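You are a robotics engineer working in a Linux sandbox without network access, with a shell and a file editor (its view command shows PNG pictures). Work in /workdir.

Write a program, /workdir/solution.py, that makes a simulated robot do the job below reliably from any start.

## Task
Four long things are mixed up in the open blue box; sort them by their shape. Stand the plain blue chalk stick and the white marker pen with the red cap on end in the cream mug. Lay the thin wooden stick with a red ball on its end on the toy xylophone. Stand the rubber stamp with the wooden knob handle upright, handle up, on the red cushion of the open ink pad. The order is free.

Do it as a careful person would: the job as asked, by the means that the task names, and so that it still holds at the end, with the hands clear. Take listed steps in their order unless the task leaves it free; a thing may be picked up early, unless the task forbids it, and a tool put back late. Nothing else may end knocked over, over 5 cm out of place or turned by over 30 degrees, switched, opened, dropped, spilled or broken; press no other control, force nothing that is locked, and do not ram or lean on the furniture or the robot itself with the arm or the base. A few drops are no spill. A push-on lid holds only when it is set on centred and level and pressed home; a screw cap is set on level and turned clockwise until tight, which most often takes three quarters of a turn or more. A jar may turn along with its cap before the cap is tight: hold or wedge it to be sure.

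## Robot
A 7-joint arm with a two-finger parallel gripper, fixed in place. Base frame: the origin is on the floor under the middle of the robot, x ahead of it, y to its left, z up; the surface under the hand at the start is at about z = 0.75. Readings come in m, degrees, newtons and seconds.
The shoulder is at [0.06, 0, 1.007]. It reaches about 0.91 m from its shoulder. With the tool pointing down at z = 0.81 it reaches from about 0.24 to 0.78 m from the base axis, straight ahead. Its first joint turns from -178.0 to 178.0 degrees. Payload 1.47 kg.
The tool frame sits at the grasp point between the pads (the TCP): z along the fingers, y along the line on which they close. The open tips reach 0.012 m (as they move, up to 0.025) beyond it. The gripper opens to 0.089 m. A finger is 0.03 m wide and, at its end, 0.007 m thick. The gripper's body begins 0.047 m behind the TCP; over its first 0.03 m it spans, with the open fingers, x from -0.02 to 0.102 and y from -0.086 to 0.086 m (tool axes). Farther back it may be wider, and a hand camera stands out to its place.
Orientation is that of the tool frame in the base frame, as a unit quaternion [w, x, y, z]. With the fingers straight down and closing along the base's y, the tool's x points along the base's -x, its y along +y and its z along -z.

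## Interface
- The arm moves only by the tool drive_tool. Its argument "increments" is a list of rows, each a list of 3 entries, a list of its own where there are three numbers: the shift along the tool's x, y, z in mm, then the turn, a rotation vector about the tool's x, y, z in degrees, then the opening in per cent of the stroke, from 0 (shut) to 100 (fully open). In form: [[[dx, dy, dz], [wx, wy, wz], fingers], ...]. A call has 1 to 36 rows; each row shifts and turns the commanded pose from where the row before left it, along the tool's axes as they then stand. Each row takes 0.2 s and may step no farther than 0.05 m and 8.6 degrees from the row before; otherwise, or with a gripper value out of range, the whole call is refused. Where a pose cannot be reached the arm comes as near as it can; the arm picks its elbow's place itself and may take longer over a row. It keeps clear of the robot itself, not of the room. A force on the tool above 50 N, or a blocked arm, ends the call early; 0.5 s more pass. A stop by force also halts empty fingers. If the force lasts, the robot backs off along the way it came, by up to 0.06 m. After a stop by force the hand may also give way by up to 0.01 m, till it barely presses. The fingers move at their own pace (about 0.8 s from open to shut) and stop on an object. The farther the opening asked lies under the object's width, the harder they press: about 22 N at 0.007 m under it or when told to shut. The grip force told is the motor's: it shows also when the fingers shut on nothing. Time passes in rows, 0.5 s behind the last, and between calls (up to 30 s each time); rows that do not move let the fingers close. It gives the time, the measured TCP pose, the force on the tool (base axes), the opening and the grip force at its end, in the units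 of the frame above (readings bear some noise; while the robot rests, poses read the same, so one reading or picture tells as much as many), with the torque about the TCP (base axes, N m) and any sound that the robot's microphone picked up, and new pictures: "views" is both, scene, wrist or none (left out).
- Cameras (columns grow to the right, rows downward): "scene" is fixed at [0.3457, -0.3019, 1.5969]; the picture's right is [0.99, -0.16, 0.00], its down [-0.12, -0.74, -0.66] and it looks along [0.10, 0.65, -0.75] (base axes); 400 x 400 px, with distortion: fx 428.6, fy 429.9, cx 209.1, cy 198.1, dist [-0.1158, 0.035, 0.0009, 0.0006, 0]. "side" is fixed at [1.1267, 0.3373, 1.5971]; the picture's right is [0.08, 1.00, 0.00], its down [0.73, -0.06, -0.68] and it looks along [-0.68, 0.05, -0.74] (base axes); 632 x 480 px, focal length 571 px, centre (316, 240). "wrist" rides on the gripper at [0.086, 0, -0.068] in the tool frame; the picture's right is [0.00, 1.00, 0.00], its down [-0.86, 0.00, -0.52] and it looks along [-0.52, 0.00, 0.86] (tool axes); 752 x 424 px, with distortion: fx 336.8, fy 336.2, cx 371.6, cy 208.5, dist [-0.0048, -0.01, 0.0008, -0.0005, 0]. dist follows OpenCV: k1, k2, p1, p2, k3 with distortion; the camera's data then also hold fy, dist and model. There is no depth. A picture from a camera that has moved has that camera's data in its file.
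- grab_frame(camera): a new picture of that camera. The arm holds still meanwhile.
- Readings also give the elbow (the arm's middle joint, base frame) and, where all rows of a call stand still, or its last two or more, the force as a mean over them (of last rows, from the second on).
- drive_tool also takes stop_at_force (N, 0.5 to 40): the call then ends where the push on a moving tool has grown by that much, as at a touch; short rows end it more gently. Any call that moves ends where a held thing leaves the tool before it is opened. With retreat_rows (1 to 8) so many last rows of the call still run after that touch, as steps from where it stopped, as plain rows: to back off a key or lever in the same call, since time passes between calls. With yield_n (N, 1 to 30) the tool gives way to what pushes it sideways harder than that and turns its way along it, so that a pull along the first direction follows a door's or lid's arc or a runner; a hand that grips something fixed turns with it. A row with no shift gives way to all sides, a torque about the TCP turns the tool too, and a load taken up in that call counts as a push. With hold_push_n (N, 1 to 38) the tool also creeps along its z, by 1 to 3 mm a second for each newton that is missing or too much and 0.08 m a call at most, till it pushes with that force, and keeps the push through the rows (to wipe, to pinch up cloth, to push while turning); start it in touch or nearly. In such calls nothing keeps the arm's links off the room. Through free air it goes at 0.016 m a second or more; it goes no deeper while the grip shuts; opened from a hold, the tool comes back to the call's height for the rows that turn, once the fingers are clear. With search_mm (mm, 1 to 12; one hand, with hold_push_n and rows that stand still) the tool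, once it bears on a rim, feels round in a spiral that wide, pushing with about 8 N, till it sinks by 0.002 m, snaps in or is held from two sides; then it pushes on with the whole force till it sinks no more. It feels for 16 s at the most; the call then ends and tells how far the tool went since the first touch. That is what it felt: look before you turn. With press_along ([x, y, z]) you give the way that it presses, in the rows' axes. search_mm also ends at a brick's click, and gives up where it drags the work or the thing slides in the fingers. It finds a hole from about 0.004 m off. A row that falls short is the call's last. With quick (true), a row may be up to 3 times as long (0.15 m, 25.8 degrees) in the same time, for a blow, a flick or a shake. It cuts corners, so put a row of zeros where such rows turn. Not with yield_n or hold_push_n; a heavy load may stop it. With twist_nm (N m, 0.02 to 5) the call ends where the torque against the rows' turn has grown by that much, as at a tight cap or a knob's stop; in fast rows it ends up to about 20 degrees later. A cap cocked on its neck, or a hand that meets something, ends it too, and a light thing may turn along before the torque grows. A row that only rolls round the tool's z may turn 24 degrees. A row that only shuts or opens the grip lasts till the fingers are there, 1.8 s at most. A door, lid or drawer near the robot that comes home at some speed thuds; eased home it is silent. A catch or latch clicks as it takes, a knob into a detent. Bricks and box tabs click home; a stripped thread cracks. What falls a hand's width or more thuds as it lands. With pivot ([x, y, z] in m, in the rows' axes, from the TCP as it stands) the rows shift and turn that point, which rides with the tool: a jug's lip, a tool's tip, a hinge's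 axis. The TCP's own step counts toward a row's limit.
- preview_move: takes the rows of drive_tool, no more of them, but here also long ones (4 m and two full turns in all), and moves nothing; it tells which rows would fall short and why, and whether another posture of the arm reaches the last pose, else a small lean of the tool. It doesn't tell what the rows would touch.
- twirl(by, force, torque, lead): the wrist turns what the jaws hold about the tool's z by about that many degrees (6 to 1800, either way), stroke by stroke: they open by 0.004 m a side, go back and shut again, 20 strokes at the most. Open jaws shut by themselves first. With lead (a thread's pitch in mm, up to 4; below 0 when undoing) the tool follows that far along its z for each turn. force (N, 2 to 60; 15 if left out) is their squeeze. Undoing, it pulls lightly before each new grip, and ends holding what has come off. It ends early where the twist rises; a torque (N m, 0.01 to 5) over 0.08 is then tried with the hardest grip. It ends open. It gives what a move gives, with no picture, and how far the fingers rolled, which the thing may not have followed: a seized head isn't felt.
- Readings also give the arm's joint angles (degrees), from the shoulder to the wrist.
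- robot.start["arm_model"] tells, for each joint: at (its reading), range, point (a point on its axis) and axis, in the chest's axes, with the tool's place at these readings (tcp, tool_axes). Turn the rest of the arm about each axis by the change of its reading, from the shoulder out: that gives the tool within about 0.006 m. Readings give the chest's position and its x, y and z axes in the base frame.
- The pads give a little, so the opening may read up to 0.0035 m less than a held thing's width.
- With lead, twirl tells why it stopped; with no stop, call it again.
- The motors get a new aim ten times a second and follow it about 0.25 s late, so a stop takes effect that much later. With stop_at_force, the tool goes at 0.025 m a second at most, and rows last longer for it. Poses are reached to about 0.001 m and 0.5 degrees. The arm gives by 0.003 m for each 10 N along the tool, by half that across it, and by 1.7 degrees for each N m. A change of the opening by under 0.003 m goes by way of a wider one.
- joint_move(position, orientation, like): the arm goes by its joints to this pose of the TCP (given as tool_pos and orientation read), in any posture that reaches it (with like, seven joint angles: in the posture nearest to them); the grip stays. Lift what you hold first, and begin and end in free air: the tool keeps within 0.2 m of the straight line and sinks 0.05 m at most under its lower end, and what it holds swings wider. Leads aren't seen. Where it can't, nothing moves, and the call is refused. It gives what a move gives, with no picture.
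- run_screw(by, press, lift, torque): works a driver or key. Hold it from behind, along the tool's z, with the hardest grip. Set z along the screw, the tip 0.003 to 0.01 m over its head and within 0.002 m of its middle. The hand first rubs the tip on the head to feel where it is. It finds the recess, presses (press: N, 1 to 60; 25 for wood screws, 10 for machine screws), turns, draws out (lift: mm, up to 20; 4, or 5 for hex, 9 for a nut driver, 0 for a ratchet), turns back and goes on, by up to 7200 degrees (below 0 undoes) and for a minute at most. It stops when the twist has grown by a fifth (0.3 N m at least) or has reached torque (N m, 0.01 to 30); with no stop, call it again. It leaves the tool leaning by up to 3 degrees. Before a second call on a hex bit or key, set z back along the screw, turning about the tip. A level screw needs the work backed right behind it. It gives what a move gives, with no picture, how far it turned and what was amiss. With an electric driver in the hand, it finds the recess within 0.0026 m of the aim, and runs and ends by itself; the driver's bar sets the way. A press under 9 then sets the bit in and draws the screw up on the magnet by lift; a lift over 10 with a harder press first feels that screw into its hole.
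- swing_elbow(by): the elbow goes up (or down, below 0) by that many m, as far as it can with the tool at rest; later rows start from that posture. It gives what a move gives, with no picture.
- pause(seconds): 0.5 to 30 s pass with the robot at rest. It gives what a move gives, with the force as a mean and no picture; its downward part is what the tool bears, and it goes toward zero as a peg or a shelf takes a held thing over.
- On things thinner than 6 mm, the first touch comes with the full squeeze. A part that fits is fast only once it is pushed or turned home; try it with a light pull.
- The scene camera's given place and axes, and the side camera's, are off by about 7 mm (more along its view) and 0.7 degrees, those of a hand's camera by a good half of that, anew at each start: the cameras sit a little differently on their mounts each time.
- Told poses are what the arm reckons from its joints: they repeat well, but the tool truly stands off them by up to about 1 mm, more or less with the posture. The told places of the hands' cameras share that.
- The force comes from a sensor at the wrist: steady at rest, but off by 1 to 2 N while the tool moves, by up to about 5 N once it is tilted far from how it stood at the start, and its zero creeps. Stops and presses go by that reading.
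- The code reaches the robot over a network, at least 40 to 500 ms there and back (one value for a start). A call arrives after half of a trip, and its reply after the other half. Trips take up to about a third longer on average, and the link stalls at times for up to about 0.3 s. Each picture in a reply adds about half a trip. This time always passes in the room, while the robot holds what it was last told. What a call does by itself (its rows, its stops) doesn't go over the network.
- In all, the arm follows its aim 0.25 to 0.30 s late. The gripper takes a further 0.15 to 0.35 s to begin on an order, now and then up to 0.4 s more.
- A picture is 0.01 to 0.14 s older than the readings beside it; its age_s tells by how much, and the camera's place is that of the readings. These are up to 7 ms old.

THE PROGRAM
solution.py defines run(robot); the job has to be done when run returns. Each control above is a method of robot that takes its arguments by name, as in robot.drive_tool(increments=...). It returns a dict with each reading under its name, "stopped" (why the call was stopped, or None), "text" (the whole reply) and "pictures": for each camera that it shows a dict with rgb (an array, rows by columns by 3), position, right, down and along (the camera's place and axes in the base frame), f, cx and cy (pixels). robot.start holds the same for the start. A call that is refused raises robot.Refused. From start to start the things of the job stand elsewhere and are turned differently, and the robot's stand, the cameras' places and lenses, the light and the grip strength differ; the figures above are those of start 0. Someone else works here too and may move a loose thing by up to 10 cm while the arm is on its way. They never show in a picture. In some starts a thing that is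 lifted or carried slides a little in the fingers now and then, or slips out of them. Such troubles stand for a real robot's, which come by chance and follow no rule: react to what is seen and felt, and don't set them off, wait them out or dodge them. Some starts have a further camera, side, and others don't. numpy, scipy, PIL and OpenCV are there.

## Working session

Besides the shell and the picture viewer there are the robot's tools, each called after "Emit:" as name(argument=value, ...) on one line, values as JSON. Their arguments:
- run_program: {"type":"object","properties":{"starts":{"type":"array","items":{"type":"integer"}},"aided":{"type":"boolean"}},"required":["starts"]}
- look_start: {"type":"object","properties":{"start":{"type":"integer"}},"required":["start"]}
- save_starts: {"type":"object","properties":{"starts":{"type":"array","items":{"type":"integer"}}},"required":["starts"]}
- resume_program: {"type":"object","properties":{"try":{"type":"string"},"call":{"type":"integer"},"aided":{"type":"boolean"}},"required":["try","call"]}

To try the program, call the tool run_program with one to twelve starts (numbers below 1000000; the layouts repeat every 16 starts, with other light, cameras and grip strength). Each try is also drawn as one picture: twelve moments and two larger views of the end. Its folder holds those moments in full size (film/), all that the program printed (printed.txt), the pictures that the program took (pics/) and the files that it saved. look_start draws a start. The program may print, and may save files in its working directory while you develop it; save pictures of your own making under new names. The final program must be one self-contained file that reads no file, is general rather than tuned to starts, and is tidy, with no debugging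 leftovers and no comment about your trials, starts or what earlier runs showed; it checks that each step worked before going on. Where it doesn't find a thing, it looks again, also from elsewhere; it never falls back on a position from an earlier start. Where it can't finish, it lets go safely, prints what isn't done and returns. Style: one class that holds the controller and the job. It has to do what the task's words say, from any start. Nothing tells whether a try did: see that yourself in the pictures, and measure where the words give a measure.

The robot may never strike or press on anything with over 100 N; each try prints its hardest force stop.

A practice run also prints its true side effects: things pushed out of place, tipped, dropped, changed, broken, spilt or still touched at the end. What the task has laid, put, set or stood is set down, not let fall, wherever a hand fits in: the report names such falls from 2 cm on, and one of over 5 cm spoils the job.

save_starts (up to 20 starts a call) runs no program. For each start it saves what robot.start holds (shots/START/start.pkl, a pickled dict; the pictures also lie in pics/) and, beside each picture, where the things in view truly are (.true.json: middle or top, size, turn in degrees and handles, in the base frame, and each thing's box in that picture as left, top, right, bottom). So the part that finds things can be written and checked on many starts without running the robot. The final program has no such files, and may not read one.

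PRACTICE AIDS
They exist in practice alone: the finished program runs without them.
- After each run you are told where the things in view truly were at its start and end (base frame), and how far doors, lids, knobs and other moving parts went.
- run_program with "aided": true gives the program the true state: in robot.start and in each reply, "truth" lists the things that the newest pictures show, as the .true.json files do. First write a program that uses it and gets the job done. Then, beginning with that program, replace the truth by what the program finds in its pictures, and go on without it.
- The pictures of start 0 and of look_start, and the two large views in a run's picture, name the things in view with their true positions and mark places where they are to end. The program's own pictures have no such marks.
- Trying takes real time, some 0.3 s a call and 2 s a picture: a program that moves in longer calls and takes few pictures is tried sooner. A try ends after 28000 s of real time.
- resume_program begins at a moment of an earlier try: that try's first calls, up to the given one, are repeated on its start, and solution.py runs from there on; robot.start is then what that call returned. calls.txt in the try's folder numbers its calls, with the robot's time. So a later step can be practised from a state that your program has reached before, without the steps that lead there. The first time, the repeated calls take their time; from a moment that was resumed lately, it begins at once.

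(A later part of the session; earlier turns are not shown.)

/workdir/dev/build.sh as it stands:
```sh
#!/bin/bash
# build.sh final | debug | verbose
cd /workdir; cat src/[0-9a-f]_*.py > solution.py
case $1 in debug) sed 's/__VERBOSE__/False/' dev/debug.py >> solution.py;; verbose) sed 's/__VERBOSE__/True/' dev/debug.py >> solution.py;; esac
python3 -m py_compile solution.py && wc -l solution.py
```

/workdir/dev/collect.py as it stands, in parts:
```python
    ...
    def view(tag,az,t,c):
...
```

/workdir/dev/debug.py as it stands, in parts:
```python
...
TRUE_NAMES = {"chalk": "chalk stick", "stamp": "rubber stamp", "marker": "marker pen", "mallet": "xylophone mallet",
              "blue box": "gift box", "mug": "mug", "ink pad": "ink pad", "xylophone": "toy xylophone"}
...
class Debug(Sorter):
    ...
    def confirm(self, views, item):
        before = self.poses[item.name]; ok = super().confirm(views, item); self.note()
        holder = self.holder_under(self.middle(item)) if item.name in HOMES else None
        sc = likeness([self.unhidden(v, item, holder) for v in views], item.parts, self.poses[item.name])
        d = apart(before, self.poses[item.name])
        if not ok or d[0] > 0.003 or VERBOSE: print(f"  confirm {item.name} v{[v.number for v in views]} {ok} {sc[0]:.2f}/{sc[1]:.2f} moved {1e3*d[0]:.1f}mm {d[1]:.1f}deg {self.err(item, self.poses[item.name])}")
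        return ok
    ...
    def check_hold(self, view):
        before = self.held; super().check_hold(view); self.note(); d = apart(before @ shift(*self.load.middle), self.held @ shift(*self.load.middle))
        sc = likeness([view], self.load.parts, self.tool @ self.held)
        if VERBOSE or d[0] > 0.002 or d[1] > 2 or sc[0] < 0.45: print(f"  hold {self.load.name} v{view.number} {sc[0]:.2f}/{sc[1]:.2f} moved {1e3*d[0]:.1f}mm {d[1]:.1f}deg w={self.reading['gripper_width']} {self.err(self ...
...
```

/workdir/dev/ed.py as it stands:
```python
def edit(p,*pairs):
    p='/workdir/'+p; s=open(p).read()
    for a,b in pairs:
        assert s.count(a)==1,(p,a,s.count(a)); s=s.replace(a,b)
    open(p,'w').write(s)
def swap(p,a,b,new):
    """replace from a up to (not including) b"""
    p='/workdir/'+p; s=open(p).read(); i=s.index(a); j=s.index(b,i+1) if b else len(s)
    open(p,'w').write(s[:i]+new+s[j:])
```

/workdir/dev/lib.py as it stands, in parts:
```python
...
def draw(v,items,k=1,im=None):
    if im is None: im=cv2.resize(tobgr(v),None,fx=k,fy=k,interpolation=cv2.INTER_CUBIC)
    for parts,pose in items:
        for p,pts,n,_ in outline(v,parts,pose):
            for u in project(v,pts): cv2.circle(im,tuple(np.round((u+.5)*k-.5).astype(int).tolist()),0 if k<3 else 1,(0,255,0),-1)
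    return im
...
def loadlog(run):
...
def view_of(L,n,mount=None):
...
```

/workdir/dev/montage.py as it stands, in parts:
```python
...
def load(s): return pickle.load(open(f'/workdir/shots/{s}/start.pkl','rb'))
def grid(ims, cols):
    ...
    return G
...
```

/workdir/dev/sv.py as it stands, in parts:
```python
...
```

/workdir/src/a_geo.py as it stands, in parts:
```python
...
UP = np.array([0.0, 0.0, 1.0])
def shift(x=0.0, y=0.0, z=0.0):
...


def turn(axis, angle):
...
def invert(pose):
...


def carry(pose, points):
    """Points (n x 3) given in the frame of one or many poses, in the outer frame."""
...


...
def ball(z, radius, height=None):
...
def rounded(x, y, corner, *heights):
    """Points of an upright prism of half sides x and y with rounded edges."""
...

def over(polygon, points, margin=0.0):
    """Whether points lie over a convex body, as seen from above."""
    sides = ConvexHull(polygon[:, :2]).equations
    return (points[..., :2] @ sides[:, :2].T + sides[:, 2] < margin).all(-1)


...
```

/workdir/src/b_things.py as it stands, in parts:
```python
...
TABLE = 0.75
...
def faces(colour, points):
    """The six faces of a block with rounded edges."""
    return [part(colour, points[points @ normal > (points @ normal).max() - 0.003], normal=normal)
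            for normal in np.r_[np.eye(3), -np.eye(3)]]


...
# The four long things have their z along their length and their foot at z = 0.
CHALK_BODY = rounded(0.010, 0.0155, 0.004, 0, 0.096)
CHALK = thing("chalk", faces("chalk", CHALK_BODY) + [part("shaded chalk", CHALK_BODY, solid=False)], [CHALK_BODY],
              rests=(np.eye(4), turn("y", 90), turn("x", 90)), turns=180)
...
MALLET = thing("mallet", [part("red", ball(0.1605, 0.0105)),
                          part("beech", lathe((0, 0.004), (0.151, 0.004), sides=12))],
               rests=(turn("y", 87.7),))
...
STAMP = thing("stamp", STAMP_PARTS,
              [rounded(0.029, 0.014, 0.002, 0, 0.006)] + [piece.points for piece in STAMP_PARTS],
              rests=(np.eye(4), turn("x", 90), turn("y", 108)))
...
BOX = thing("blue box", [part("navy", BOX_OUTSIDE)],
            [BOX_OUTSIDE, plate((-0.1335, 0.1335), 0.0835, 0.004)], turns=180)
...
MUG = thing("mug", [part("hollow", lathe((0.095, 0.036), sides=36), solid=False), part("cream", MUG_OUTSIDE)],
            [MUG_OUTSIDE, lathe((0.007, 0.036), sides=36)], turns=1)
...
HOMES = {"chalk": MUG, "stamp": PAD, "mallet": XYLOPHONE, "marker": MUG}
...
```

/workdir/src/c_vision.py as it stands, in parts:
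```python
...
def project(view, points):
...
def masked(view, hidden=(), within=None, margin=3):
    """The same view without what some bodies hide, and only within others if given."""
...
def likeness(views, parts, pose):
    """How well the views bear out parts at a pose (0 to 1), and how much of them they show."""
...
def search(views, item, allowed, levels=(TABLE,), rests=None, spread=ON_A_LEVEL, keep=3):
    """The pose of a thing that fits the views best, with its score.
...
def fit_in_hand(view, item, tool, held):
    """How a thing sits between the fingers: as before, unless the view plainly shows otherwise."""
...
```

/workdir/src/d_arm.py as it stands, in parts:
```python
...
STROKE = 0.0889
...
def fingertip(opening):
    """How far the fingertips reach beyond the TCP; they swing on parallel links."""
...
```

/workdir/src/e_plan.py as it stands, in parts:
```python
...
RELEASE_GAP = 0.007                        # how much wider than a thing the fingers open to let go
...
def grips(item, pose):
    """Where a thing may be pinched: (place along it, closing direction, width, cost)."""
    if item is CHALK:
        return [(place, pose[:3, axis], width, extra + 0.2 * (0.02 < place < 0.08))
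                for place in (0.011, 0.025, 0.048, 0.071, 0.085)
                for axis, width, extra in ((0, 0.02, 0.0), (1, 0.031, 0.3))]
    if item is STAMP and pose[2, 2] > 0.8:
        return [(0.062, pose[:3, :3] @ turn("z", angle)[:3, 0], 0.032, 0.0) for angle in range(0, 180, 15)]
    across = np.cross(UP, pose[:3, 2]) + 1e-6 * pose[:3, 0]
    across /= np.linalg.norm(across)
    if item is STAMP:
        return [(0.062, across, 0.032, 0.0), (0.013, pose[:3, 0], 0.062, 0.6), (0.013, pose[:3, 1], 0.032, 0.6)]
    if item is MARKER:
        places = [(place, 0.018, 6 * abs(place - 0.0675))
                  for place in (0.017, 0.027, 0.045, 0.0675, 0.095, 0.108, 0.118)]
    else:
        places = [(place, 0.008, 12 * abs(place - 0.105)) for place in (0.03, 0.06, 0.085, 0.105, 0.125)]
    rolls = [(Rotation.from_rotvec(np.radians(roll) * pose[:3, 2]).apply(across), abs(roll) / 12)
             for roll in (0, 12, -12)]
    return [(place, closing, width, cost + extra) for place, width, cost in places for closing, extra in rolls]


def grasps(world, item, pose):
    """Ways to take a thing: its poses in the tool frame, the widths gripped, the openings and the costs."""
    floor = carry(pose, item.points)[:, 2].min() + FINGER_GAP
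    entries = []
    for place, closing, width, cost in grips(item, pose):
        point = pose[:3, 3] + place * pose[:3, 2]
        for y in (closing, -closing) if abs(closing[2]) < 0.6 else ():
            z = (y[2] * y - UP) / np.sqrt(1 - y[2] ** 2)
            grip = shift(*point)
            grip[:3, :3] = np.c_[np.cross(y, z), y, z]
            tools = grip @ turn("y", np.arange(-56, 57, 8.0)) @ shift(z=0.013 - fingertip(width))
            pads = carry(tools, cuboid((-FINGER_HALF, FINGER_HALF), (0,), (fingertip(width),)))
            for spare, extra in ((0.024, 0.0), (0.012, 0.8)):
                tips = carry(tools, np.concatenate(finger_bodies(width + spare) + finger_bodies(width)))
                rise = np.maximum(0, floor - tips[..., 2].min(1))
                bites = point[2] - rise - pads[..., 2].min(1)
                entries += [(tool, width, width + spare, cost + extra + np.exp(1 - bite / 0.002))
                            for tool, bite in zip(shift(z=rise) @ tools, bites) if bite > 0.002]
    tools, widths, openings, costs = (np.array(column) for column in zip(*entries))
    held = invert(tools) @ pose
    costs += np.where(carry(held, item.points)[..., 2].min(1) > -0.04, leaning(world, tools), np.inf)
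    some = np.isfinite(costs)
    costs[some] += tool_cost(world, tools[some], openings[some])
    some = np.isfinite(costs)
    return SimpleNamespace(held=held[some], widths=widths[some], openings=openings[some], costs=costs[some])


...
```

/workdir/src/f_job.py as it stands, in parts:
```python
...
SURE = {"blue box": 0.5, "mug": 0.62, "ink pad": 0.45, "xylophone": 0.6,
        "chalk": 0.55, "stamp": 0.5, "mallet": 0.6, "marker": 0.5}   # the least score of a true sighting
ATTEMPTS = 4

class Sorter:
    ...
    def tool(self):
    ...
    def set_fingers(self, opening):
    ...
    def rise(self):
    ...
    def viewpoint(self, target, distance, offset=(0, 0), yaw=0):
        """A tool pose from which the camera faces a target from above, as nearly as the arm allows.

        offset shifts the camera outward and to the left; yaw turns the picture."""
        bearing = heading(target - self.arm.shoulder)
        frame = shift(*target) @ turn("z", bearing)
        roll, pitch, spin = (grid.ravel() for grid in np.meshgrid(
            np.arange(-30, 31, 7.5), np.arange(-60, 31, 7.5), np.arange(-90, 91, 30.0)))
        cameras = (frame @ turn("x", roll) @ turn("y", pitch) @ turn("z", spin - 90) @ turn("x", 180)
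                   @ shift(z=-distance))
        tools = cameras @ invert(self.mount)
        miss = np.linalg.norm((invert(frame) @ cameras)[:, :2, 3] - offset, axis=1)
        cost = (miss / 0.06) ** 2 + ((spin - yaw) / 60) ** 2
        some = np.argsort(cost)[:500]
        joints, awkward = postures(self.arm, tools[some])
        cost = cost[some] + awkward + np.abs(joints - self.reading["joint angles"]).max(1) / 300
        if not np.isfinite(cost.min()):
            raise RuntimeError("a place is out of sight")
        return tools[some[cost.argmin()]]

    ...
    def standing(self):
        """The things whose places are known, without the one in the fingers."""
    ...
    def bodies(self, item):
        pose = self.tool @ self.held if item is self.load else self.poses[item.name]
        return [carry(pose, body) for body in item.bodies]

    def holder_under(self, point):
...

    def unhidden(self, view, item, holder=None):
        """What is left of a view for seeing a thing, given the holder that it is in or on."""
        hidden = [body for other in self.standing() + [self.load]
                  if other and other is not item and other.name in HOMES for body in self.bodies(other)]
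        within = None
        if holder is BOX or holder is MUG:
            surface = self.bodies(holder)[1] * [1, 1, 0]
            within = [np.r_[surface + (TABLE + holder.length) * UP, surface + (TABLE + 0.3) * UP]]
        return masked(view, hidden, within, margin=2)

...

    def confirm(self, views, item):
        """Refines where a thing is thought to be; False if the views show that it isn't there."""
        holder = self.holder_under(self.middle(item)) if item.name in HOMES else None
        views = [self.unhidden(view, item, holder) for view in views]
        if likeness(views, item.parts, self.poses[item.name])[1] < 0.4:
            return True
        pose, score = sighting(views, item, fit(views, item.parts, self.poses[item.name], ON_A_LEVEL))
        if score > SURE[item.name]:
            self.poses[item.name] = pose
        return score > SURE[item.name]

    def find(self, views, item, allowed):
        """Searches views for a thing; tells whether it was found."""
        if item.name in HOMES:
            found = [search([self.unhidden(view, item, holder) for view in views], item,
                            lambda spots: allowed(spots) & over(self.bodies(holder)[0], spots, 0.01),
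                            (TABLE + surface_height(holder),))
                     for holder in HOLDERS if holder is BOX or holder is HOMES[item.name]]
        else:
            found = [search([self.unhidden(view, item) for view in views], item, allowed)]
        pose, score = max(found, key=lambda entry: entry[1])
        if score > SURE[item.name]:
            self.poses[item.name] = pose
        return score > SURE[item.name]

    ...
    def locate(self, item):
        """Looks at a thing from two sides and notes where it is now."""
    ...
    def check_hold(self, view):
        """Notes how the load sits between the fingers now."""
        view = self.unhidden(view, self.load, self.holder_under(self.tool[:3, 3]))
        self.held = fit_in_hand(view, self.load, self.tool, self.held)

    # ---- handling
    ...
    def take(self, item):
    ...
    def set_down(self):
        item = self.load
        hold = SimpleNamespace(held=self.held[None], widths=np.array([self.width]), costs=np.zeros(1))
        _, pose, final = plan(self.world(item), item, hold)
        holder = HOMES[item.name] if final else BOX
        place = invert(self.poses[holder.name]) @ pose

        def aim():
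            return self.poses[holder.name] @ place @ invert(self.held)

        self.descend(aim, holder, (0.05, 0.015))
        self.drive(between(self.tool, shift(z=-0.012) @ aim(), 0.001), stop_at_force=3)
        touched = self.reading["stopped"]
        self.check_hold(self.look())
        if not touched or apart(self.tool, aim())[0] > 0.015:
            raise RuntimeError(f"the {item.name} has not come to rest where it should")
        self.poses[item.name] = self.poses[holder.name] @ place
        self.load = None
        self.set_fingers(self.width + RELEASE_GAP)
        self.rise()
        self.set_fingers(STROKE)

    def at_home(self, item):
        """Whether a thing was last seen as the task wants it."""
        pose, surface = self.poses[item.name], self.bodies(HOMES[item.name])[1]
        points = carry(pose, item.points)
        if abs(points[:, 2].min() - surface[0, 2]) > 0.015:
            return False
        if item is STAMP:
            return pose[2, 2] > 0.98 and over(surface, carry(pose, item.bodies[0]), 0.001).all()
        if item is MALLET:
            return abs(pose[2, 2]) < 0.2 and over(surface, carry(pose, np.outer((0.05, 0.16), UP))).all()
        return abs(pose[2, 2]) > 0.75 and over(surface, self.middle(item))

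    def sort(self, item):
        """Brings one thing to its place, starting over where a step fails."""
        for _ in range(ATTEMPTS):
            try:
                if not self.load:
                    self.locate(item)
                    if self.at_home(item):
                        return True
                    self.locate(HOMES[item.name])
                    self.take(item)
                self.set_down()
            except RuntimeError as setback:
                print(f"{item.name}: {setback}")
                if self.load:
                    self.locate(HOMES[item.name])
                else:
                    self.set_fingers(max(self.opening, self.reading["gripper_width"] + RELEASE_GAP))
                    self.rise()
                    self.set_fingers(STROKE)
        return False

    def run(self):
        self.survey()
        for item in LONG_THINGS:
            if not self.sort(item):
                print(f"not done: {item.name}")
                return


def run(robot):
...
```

View /workdir/dev/v.png

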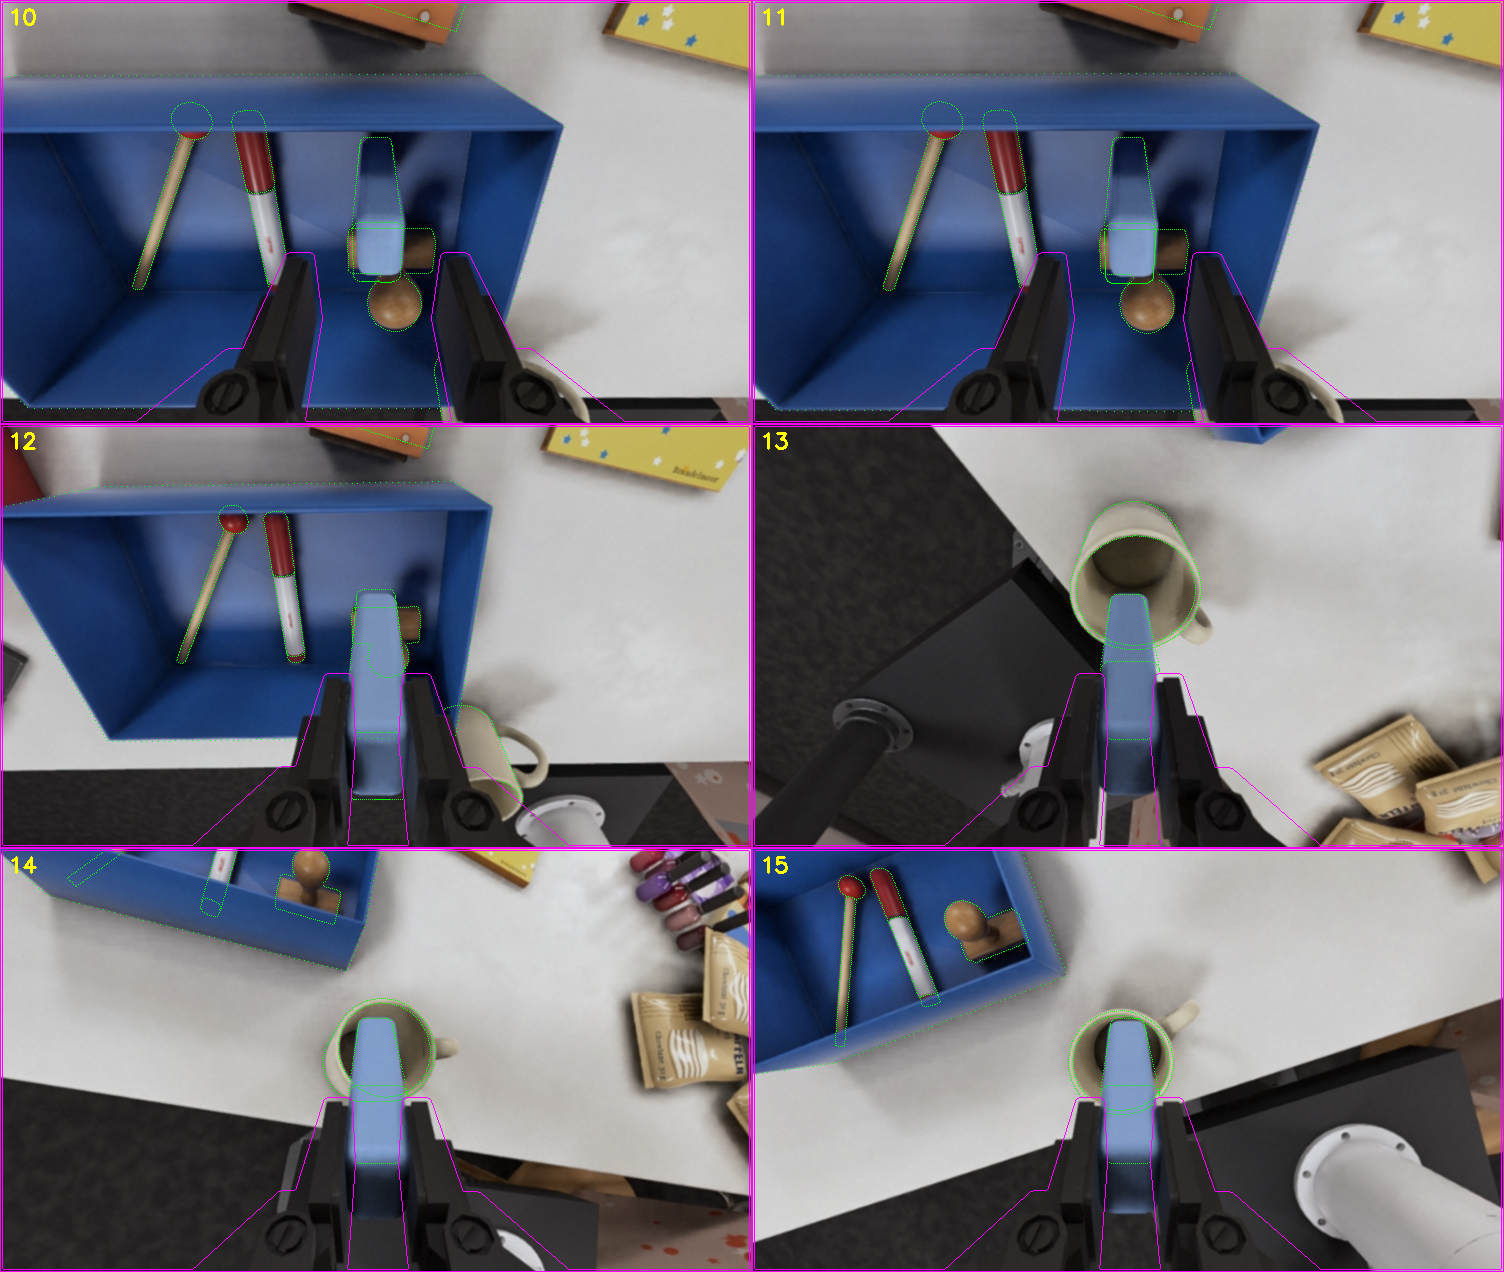

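```bash
cd /workdir/dev && cat > z.py <<'EOF'
from lib import *
ims=[]
for run,n in (('008_start0',10),('008_start0',6),('008_start0',7),('007_start0',61),('007_start0',4),('008_start0',12)):
    L=loadlog(run); v=view_of(L,n); t=[t for t in v.e['truth'] if t['name']=='chalk stick'][0]; print(t)
    pose=shift(*t['centre'])@turn('z',t['yaw'])@shift(z=-.048)
    k=4 if n in(10,61) else 2 if n==12 else 8; im=draw(v,[(CHALK.parts,pose)],k); c=project(v,np.array(t['centre'])+[0,0,.02]).astype(int)
    im=np.pad(im,((400,400),(400,400),(0,0)))[c[1]*k+400-330:c[1]*k+400+300,c[0]*k+400-250:c[0]*k+400+250]; ims.append(im)
cv2.imwrite('v.png',grid(ims,3))
EOF
python3 z.py
```

```text
{'name': 'chalk stick', 'centre': [0.485, 0.275, 0.802], 'size': [0.02, 0.031, 0.096], 'yaw': -90.0, 'tilt': 0, 'foot_top_z': [0.754, 0.85]}
{'name': 'chalk stick', 'centre': [0.485, 0.275, 0.802], 'size': [0.02, 0.031, 0.096], 'yaw': -90.0, 'tilt': 0, 'foot_top_z': [0.754, 0.85]}
{'name': 'chalk stick', 'centre': [0.485, 0.275, 0.802], 'size': [0.02, 0.031, 0.096], 'yaw': -90.0, 'tilt': 0, 'foot_top_z': [0.754, 0.85]}
{'name': 'chalk stick', 'centre': [0.485, 0.275, 0.802], 'size': [0.02, 0.031, 0.096], 'yaw': -90.0, 'tilt': 0, 'foot_top_z': [0.754, 0.85]}
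{'name': 'chalk stick', 'centre': [0.485, 0.275, 0.802], 'size': [0.02, 0.031, 0.096], 'yaw': -90.0, 'tilt': 0, 'foot_top_z': [0.754, 0.85]}
{'name': 'chalk stick', 'centre': [0.485, 0.276, 0.919], 'size': [0.02, 0.031, 0.096], 'yaw': -91.0, 'tilt': 1, 'foot_top_z': [0.871, 0.967]}
```

View /workdir/dev/v.png

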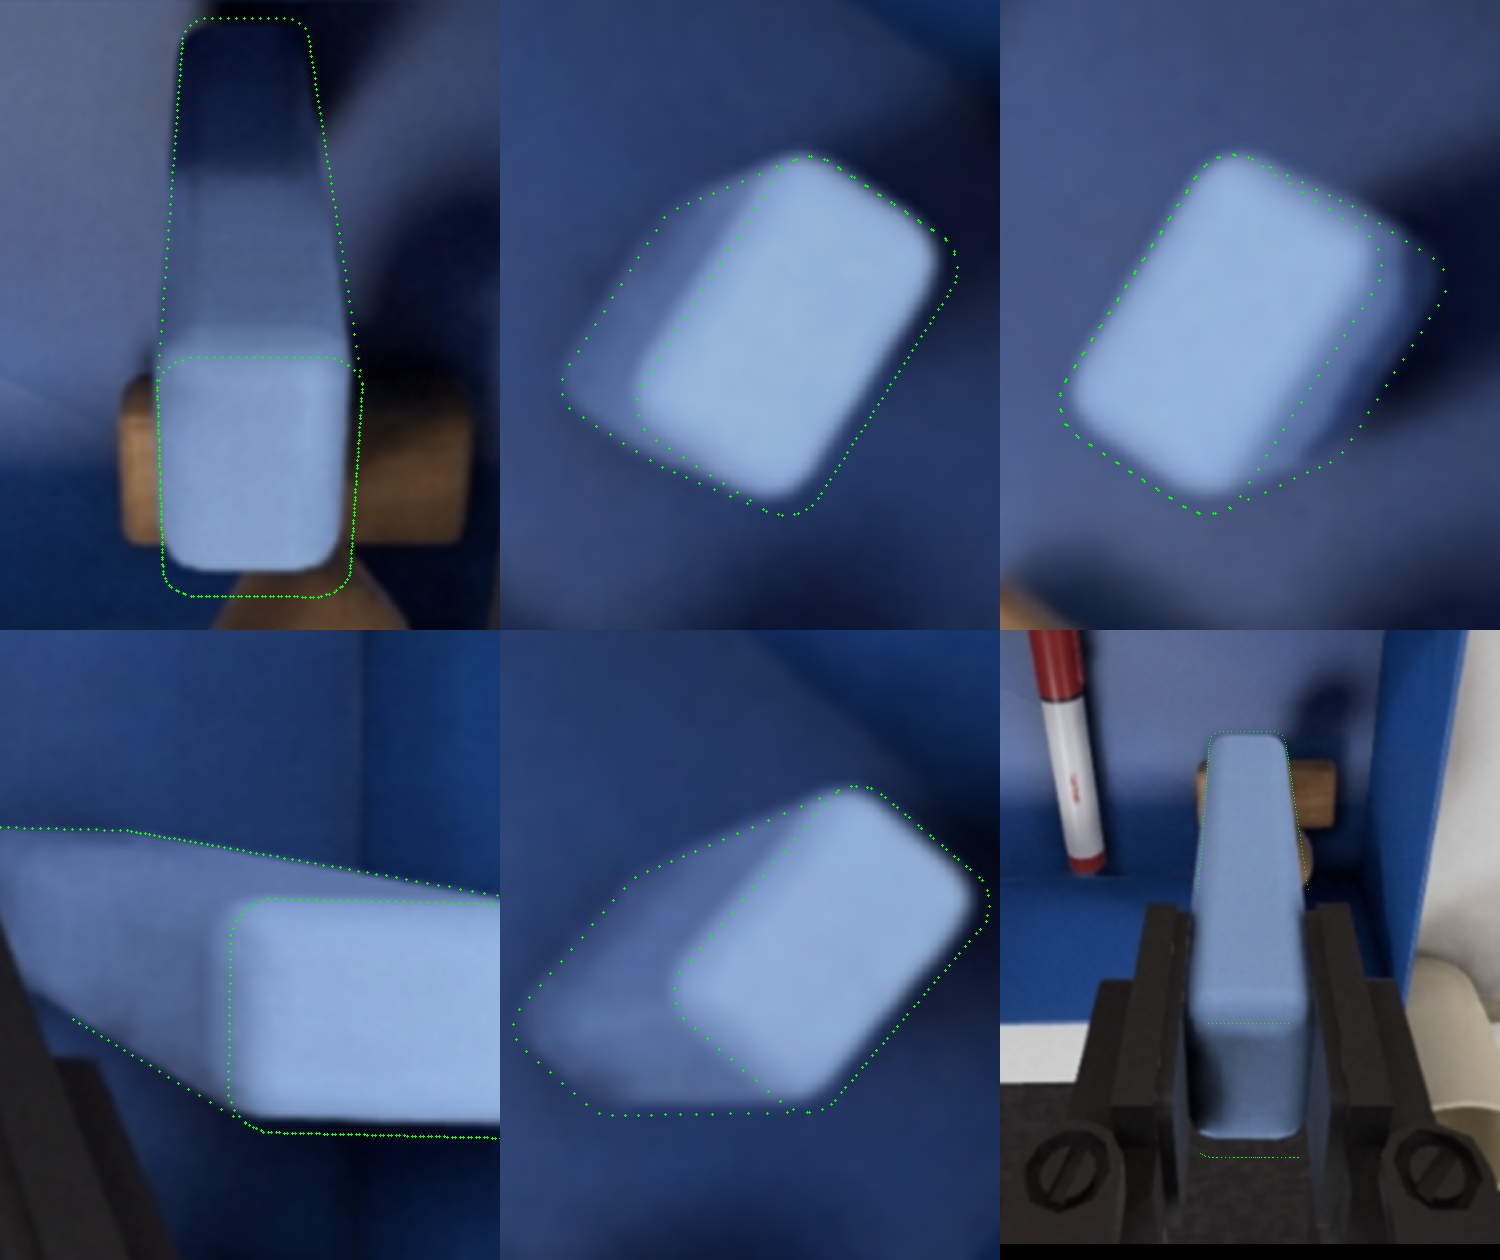

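```bash
cd /workdir && python3 - <<'EOF'
exec(open('dev/ed.py').read())
edit('src/a_geo.py',('''def over(polygon''','''def pebble(half, radius):
    """Points of a block standing on z = 0, with all its edges rounded."""
    points = ball(0, radius)
    return points + np.sign(points.round(9)) * (np.array(half) - radius) + half[2] * UP


def over(polygon'''))
edit('src/b_things.py',('CHALK_BODY = rounded(0.010, 0.0155, 0.004, 0, 0.096)','CHALK_BODY = pebble((0.0098, 0.0152, 0.048), 0.004)'),
('.max() - 0.003], normal','.max() - 0.0018], normal'))
swap('src/f_job.py','    def unhidden(','    def confirm(','''    def unhidden(self, view, item, place, holder=None):
        """What is left of a view for seeing a thing near a place, given the holder that it is in or on."""
        def in_front(other):
            mine, its = (np.linalg.norm((point - view.pose[:3, 3])[:2]) for point in (place, self.middle(other)))
            return its < mine + 0.03 or self.holder_under(self.middle(other)) is item

        others = [other for other in self.standing() if other.name in HOMES and other is not item and in_front(other)]
        hidden = [body for other in others for body in self.bodies(other)]
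        if self.load and item is not self.load:
            hidden += [carry(view.tool @ self.held, body) for body in self.load.bodies]
        within = None
        if holder is BOX or holder is MUG:
            surface = self.bodies(holder)[1] * [1, 1, 0]
            within = [np.r_[surface + (TABLE + holder.length) * UP, surface + (TABLE + 0.3) * UP]]
        return masked(view, hidden, within, margin=2)

    def middle(self, item):
        return carry(self.poses[item.name], item.middle[None])[0]

''')
edit('src/f_job.py',
('''        pose = self.tool @ self.held if item is self.load else self.poses[item.name]
        return [carry(pose, body) for body in item.bodies]''','''        return [carry(self.poses[item.name], body) for body in item.bodies]'''),
('views = [self.unhidden(view, item, holder) for view in views]','views = [self.unhidden(view, item, self.middle(item), holder) for view in views]'),
('search([self.unhidden(view, item, holder) for view in views], item,','search([self.unhidden(view, item, self.middle(holder), holder) for view in views], item,'),
('search([self.unhidden(view, item) for view in views], item, allowed)','search([self.unhidden(view, item, 1e3 * UP + 9) for view in views], item, allowed)'),
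('''        view = self.unhidden(view, self.load, self.holder_under(self.tool[:3, 3]))
        self.held = fit_in_hand(view, self.load, self.tool, self.held)
''','''        pass
'''),
('''        tools = cameras @ invert(self.mount)
''','''        aside = np.copysign(22, -offset[1]) if self.load else 0   # past the load, which fills the middle
        tools = cameras @ turn("y", aside) @ invert(self.mount)
'''),
('''        self.set_fingers(self.width + RELEASE_GAP)
        self.rise()
        self.set_fingers(STROKE)
''','''        self.set_fingers(self.width + RELEASE_GAP)

    def withdraw(self):
        """Takes the empty hand up into free air and opens it."""
        if self.opening == 0:
            self.set_fingers(self.reading["gripper_width"] + RELEASE_GAP)
        self.rise()
        if self.opening < STROKE:
            self.set_fingers(STROKE)
'''),
('ATTEMPTS = 4','ATTEMPTS = 5'),
)
swap('src/f_job.py','                if not self.load:\n                    self.locate(item)','        return False\n\n    def run','''                if not self.load:
                    self.withdraw()
                    self.locate(item)
                    if self.at_home(item):
                        return True
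                self.locate(HOMES[item.name])
                if not self.load:
                    self.take(item)
                self.set_down()
            except RuntimeError as setback:
                print(f"{item.name}: {setback}")
''')
edit('dev/debug.py',('self.unhidden(v, item, holder)','self.unhidden(v, item, self.middle(item), holder)'))
EOF
dev/build.sh verbose
```

```text
1266 solution.py
```

Emit:
run_program(starts=[0], aided=true)

```text
start 0: the program ran to its end; ended at 125 s after 60 calls; force stops 0; side effects: chalk tub chalk is still touched; chalk tub chalk was dropped, not set down; picture: runs/009_start0/film.png
truly, at the start (base frame, m): chalk stick middle [0.485, 0.275, 0.802], turned -90.0 degrees; rubber stamp middle [0.42, 0.265, 0.793], turned -90.0 degrees; ink pad top [0.34, 0.74, 0.764], turned -135.0 degrees; marker pen middle [0.45, 0.35, 0.763], turned 0.0 degrees; xylophone mallet middle [0.45, 0.422, 0.765], turned -32.0 degrees; toy xylophone middle [0.653, 0.26, 0.771], turned -105.0 degrees; gift box middle [0.45, 0.35, 0.798], turned -90.0 degrees; mug middle [0.276, 0.163, 0.797], turned -74.0 degrees; gift box lid middle [0.599, 0.67, 0.839], turned -88.0 degrees
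truly, at the end (base frame, m): chalk stick middle [0.131, 0.201, 0.75], turned 64.0 degrees; mug top [0.271, 0.18, 0.757], turned -74.0 degrees; rubber stamp middle [0.42, 0.265, 0.793], turned -90.0 degrees; ink pad top [0.34, 0.74, 0.764], turned -135.0 degrees; marker pen middle [0.45, 0.35, 0.763], turned 0.0 degrees; xylophone mallet middle [0.45, 0.422, 0.765], turned -32.0 degrees; toy xylophone middle [0.653, 0.26, 0.771], turned -105.0 degrees; mug middle [0.276, 0.163, 0.797], turned -74.0 degrees
truly, parts that move: rear wheels turns from 0 (shut) to 360 (open) degrees: -0 at the start, -0 to -0 on the way, -0 at the end; front wheels turns from 0 (shut) to 360 (open) degrees: -0 at the start, -0 to -0 on the way, -0 at the end
0.66/1.00 [0.657 0.257 0.77 ] err [ 4.3 -2.8 -1. ] tilt 0
  find chalk v[3, 4, 5] True 0.85/1.00 [0.485 0.275 0.802] err [0.  0.3 0. ] tilt 0
  find stamp v[3, 4, 5] True 0.76/1.00 [0.42  0.266 0.793] err [-0.2  0.9 -0. ] tilt 0
  find mallet v[3, 4, 5] True 0.93/1.00 [0.45  0.423 0.761] err [-0.1  0.5 -3.5] tilt 0
  find marker v[3, 4, 5] True 0.88/1.00 [0.45  0.351 0.763] err [-0.2  1.5  0. ] tilt 0
  confirm chalk v[6, 7] True 0.65/1.00 moved 0.6mm 0.1deg err [0.5 0.7 0. ] tilt 0
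  confirm mug v[8, 9] True 0.92/1.00 moved 4.3mm 0.1deg err [0.3 0.3]
take chalk call 20 t=40
  confirm chalk v[10] True 0.77/0.97 moved 0.7mm 0.3deg err [1.1 0.4 0. ] tilt 0
  confirm chalk v[11] True 0.78/0.96 moved 0.2mm 0.0deg err [1.2 0.7 0. ] tilt 0
  hold chalk v12 0.08/0.96 moved 0.0mm 0.0deg w=0.0195 err [ 0.5 -0.4 22.7] tilt 1
set chalk call 29 t=58 lean 8 w=0.0195 grip=22.1
  hold chalk v13 0.08/0.96 moved 0.0mm 0.0deg w=0.0195 err [ 0.6  0.6 22.3] tilt 1
  confirm mug v[13] True 0.77/0.83 moved 0.7mm 1.6deg err [-0.   0.9]
  hold chalk v14 0.08/0.96 moved 0.0mm 0.0deg w=0.0195 err [ 0.2  0.5 22.9] tilt 1
  confirm mug v[14] False 0.54/0.59 moved 0.0mm 0.0deg err [0.1 0.1]
chalk: the mug has moved
  confirm mug v[15, 16] True 0.89/1.00 moved 0.4mm 0.9deg err [-0.1  0.5]
set chalk call 38 t=76 lean 30 w=0.0195 grip=22.0
  hold chalk v17 0.08/0.96 moved 0.0mm 0.0deg w=0.0195 err [ 1.1  0.6 23. ] tilt 1
  confirm mug v[17] True 0.77/0.83 moved 0.3mm 0.9deg err [0.  0.8]
  hold chalk v18 0.08/0.96 moved 0.0mm 0.0deg w=0.0195 err [ 1.4  0.4 23. ] tilt 1
  confirm mug v[18] False 0.54/0.61 moved 0.0mm 0.0deg err [ 0.1 -0. ]
chalk: the mug has moved
  confirm mug v[19, 20] True 0.89/1.00 moved 0.4mm 0.7deg err [0.3 0.5]
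set chalk call 47 t=96 lean 30 w=0.0195 grip=22.3
  hold chalk v21 0.08/0.96 moved 0.0mm 0.0deg w=0.0195 err [ 1.1  0.3 22.2] tilt 1
  confirm mug v[21] True 0.77/0.83 moved 0.4mm 1.2deg err [0.  0.9]
  hold chalk v22 0.08/0.96 moved 0.0mm 0.0deg w=0.0195 err [ 1.3  0.3 22.1] tilt 1
  confirm mug v[22] False 0.56/0.67 moved 0.0mm 0.0deg err [0.1 0.1]
chalk: the mug has moved
   [call 53 t=108.9] stopped: the held thing left the tool; the commanded pose is now the measured o F=[-0.3, -0.7, -0.9] w=0.0 z=1.0009
chalk: the chalk has slipped out
  confirm chalk v[23, 24] False 0.06/1.00 moved 0.0mm 0.0deg err [ 84.9 -24.6 209.3] tilt 90
  find chalk v[23, 24] False 0.00/0.00  
chalk: the chalk is not to be seen
not done: chalk
end t 124.5 calls 60 pics 25 cpu 6
```

```bash
cd /workdir; cut -c1-150 runs/009_start0/printed.txt | tail -n +9
```

```text
  confirm chalk v[6, 7] True 0.65/1.00 moved 0.6mm 0.1deg err [0.5 0.7 0. ] tilt 0
  confirm mug v[8, 9] True 0.92/1.00 moved 4.3mm 0.1deg err [0.3 0.3]
take chalk call 20 t=40
  confirm chalk v[10] True 0.77/0.97 moved 0.7mm 0.3deg err [1.1 0.4 0. ] tilt 0
  confirm chalk v[11] True 0.78/0.96 moved 0.2mm 0.0deg err [1.2 0.7 0. ] tilt 0
  hold chalk v12 0.08/0.96 moved 0.0mm 0.0deg w=0.0195 err [ 0.5 -0.4 22.7] tilt 1
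set chalk call 29 t=58 lean 8 w=0.0195 grip=22.1
  hold chalk v13 0.08/0.96 moved 0.0mm 0.0deg w=0.0195 err [ 0.6  0.6 22.3] tilt 1
  confirm mug v[13] True 0.77/0.83 moved 0.7mm 1.6deg err [-0.   0.9]
  hold chalk v14 0.08/0.96 moved 0.0mm 0.0deg w=0.0195 err [ 0.2  0.5 22.9] tilt 1
  confirm mug v[14] False 0.54/0.59 moved 0.0mm 0.0deg err [0.1 0.1]
chalk: the mug has moved
  confirm mug v[15, 16] True 0.89/1.00 moved 0.4mm 0.9deg err [-0.1  0.5]
set chalk call 38 t=76 lean 30 w=0.0195 grip=22.0
  hold chalk v17 0.08/0.96 moved 0.0mm 0.0deg w=0.0195 err [ 1.1  0.6 23. ] tilt 1
  confirm mug v[17] True 0.77/0.83 moved 0.3mm 0.9deg err [0.  0.8]
  hold chalk v18 0.08/0.96 moved 0.0mm 0.0deg w=0.0195 err [ 1.4  0.4 23. ] tilt 1
  confirm mug v[18] False 0.54/0.61 moved 0.0mm 0.0deg err [ 0.1 -0. ]
chalk: the mug has moved
  confirm mug v[19, 20] True 0.89/1.00 moved 0.4mm 0.7deg err [0.3 0.5]
set chalk call 47 t=96 lean 30 w=0.0195 grip=22.3
  hold chalk v21 0.08/0.96 moved 0.0mm 0.0deg w=0.0195 err [ 1.1  0.3 22.2] tilt 1
  confirm mug v[21] True 0.77/0.83 moved 0.4mm 1.2deg err [0.  0.9]
  hold chalk v22 0.08/0.96 moved 0.0mm 0.0deg w=0.0195 err [ 1.3  0.3 22.1] tilt 1
  confirm mug v[22] False 0.56/0.67 moved 0.0mm 0.0deg err [0.1 0.1]
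chalk: the mug has moved
   [call 53 t=108.9] stopped: the held thing left the tool; the commanded pose is now the measured o F=[-0.3, -0.7, -0.9] w=0.0 z=1.0009
chalk: the chalk has slipped out
  confirm chalk v[23, 24] False 0.06/1.00 moved 0.0mm 0.0deg err [ 84.9 -24.6 209.3] tilt 90
  find chalk v[23, 24] False 0.00/0.00  
chalk: the chalk is not to be seen
not done: chalk
end t 124.5 calls 60 pics 25 cpu 6
```

```bash
cd /workdir/dev && python3 sv.py 009_start0 2 11 12 14 22; sed -n '20,30p;50,54p' ../runs/009_start0/calls.txt; python3 - <<'EOF'
from lib import *
L=loadlog('009_start0')
for n in (11,12,13,14,15,16,17,22):
    e=L['log'][n]; print(n,e['tool'][:3,3],[ (t['centre'],t['tilt']) for t in e['truth'] if 'chalk' in t['name']], None if e['held'] is None else invert(e['held'])[:3,3])
EOF
```

```text
20 40.1 s drive_tool
21 43.2 s drive_tool
22 45.7 s joint_move
23 46.6 s drive_tool
24 48.2 s drive_tool
25 49.1 s drive_tool
26 52.2 s drive_tool
27 54.1 s drive_tool
28 57.0 s drive_tool
29 57.9 s drive_tool
30 60.0 s joint_move
50 103.2 s drive_tool
51 104.2 s drive_tool
52 106.5 s drive_tool
53 108.9 s joint_move
54 110.4 s drive_tool
11 [0.4874 0.276  0.891 ] [([0.485, 0.275, 0.802], 0)] None
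12 [0.4874 0.2756 0.9677] [([0.485, 0.276, 0.896], 1)] [-0.     -0.0017  0.097 ]
13 [0.2768 0.1769 0.9673] [([0.275, 0.175, 0.896], 1)] [-0.     -0.0017  0.097 ]
14 [0.2763 0.1784 0.9039] [([0.275, 0.177, 0.832], 1)] [-0.     -0.0017  0.097 ]
15 [0.226 0.155 1.005] [([0.201, 0.188, 0.947], 37)] [-0.     -0.0017  0.097 ]
16 [0.2379 0.1367 1.0064] [([0.267, 0.108, 0.948], 36)] [-0.     -0.0017  0.097 ]
17 [0.2763 0.1768 0.967 ] [([0.274, 0.175, 0.895], 1)] [-0.     -0.0017  0.097 ]
22 [0.2767 0.1775 0.9041] [([0.274, 0.176, 0.833], 1)] [-0.     -0.0017  0.097 ]
```

View /workdir/dev/v.png

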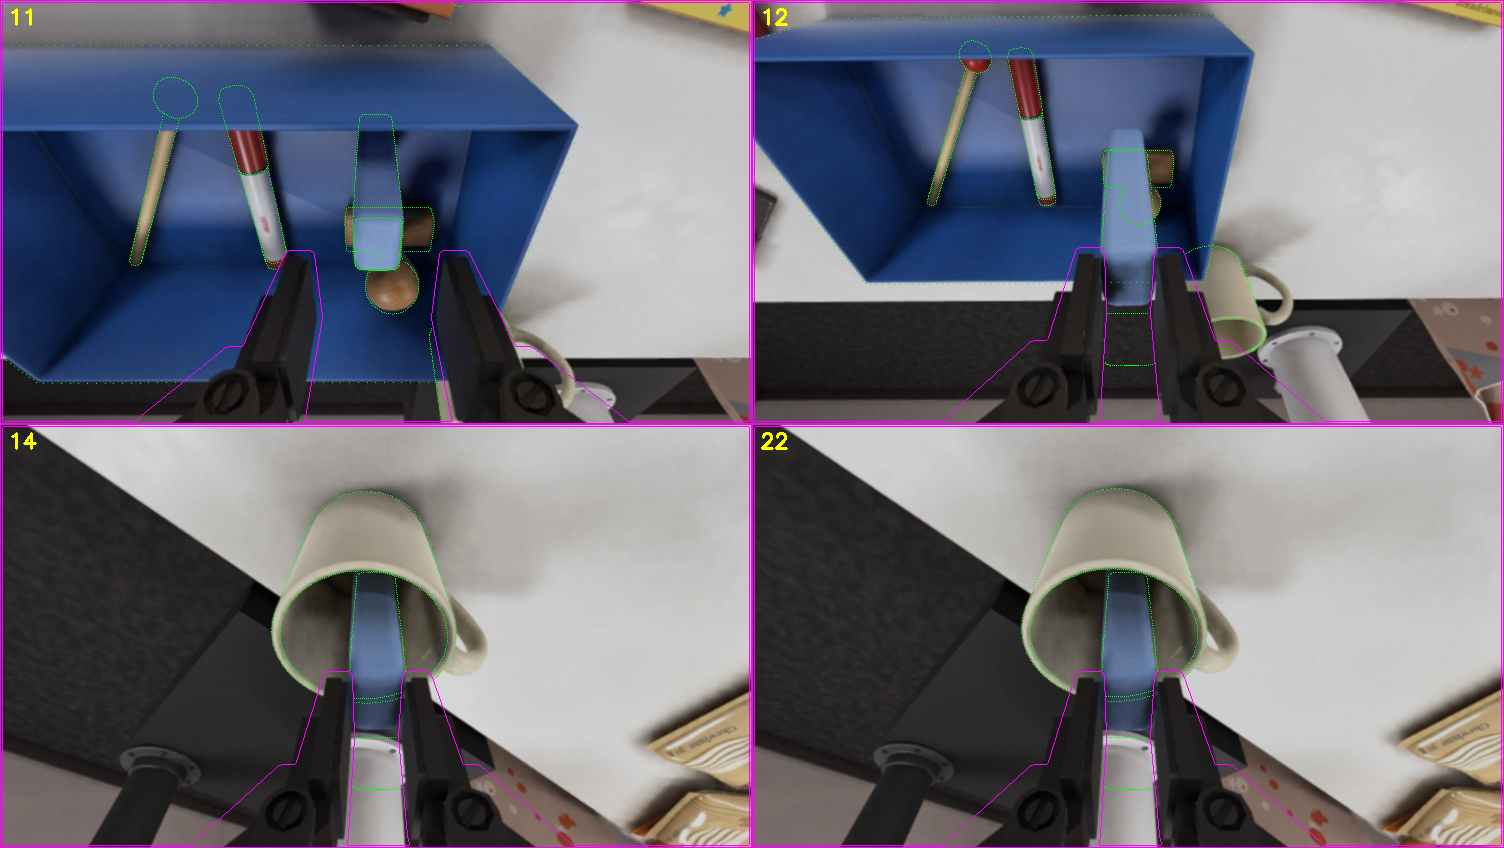

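```bash
cd /workdir && python3 - <<'EOF'
exec(open('dev/ed.py').read())
edit('src/e_plan.py',
('''extra + 0.2 * (0.02 < place < 0.08))
                for place in (0.011, 0.025, 0.048, 0.071, 0.085)''','''extra + 2.0 * (abs(place - 0.048) / 0.037) ** 2)
                for place in (0.011, 0.02, 0.027, 0.048, 0.069, 0.076, 0.085)'''),
('@ shift(z=0.013 - fingertip(width))','@ shift(z=depth - fingertip(width))'),
('''    entries = []
    for place, closing''','''    depth = 0.026 if item is STAMP else 0.013   # from the fingertips to the place gripped
    entries = []
    for place, closing'''),
)
edit('src/f_job.py',
('''        if score > SURE[item.name]:
            self.poses[item.name] = pose
        return score > SURE[item.name]

    def find''','''        if score > 0.36:
            self.poses[item.name] = pose
        return score > 0.36

    def find'''),
('''                print(f"not done: {item.name}")
                return
''','''                print(f"not done: {item.name}")
                if self.load:
                    return
'''))
edit('dev/debug.py',('''        sc = likeness([view], self.load.parts''','''        t = next((t for t in self.last_truth if t["name"] == TRUE_NAMES[self.load.name]), None)
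        if t and 'centre' in t:
            off = t['centre'] - carry(self.tool @ self.held, self.load.middle[None])[0] - (0.0035 * UP if self.load is MALLET else 0)
            if np.linalg.norm(off) > 0.004:
                print(f"  SLID {self.load.name} v{view.number} {1e3*off.round(4)} tilt {t['tilt']}"); self.held = invert(self.tool) @ shift(*off) @ self.tool @ self.held
        sc = likeness([view], self.load.parts'''))
EOF
dev/build.sh verbose; cd dev; OMP_NUM_THREADS=1 python3 t5.py 0 5 | cut -c1-170
```

```text
1273 solution.py
0 chalk 0.7 op 0.044 at 0.081 lean 0 up +0.0 q [ 33  17   0 119   0  44  33] 0.0 -> lean 0 up +0.0 q [ 40 -25   0 165   0  41 -30] 0.6 0.6+0.6s
0 no clear way to move the stamp
0 mallet 2.5 op 0.020 at 0.089 lean 16 up +0.3 q [  40   36    3   97   18   52 -118] 0.3 -> lean 16 up +0.3 q [ 29  35  -3  97 -15  37  53] 0.1 0.3+0.2s
0 marker 0.3 op 0.042 at 0.097 lean 8 up -0.1 q [ 37  33   1 103   6  51  34] 0.0 -> lean 8 up -0.1 q [ 43  26  -1 113  -8  46 -42] 0.0 0.7+4.3s
0 marker 1.2 op 0.042 at 0.124 lean 32 up +0.5 q [ 53  44  -3  85 -18  78 149] 0.6 -> lean 58 up -0.8 q [ 78   4   1 138 -34  88 -24] 0.1 0.6+0.3s
5 chalk 0.7 op 0.044 at 0.081 lean 0 up +0.0 q [ 22   9   0 129   0  41  22] 0.0 -> lean 0 up +0.0 q [-13 -12   0 154   0  39  17] 0.1 0.3+0.3s
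5 stamp 3.1 op 0.044 at 0.061 lean 16 up +0.3 q [ 26  -1   2 150 -31  26  85] 0.3 -> lean 16 up +0.3 q [ 64  50   1  72   3  42 -11] 0.0 0.5+0.1s
5 mallet 2.5 op 0.032 at 0.123 lean 16 up +0.3 q [ 43  23  -3 121 -26  33  94] 0.2 -> lean 16 up +0.3 q [17 47 -1 77 -7 41 24] 0.0 0.3+0.2s
5 marker 0.3 op 0.042 at 0.097 lean 8 up -0.1 q [ 29  24   1 117   5  46  26] 0.0 -> lean 8 up -0.1 q [ 33  17  -1 128 -10  40 -49] 0.1 0.7+4.5s
5 marker 1.2 op 0.042 at 0.124 lean 32 up +0.5 q [ 46  31  -3 107 -23  67 147] 0.5 -> lean 58 up -0.8 q [-47  14   1 125  36  90  27] 0.1 0.7+0.4s
```

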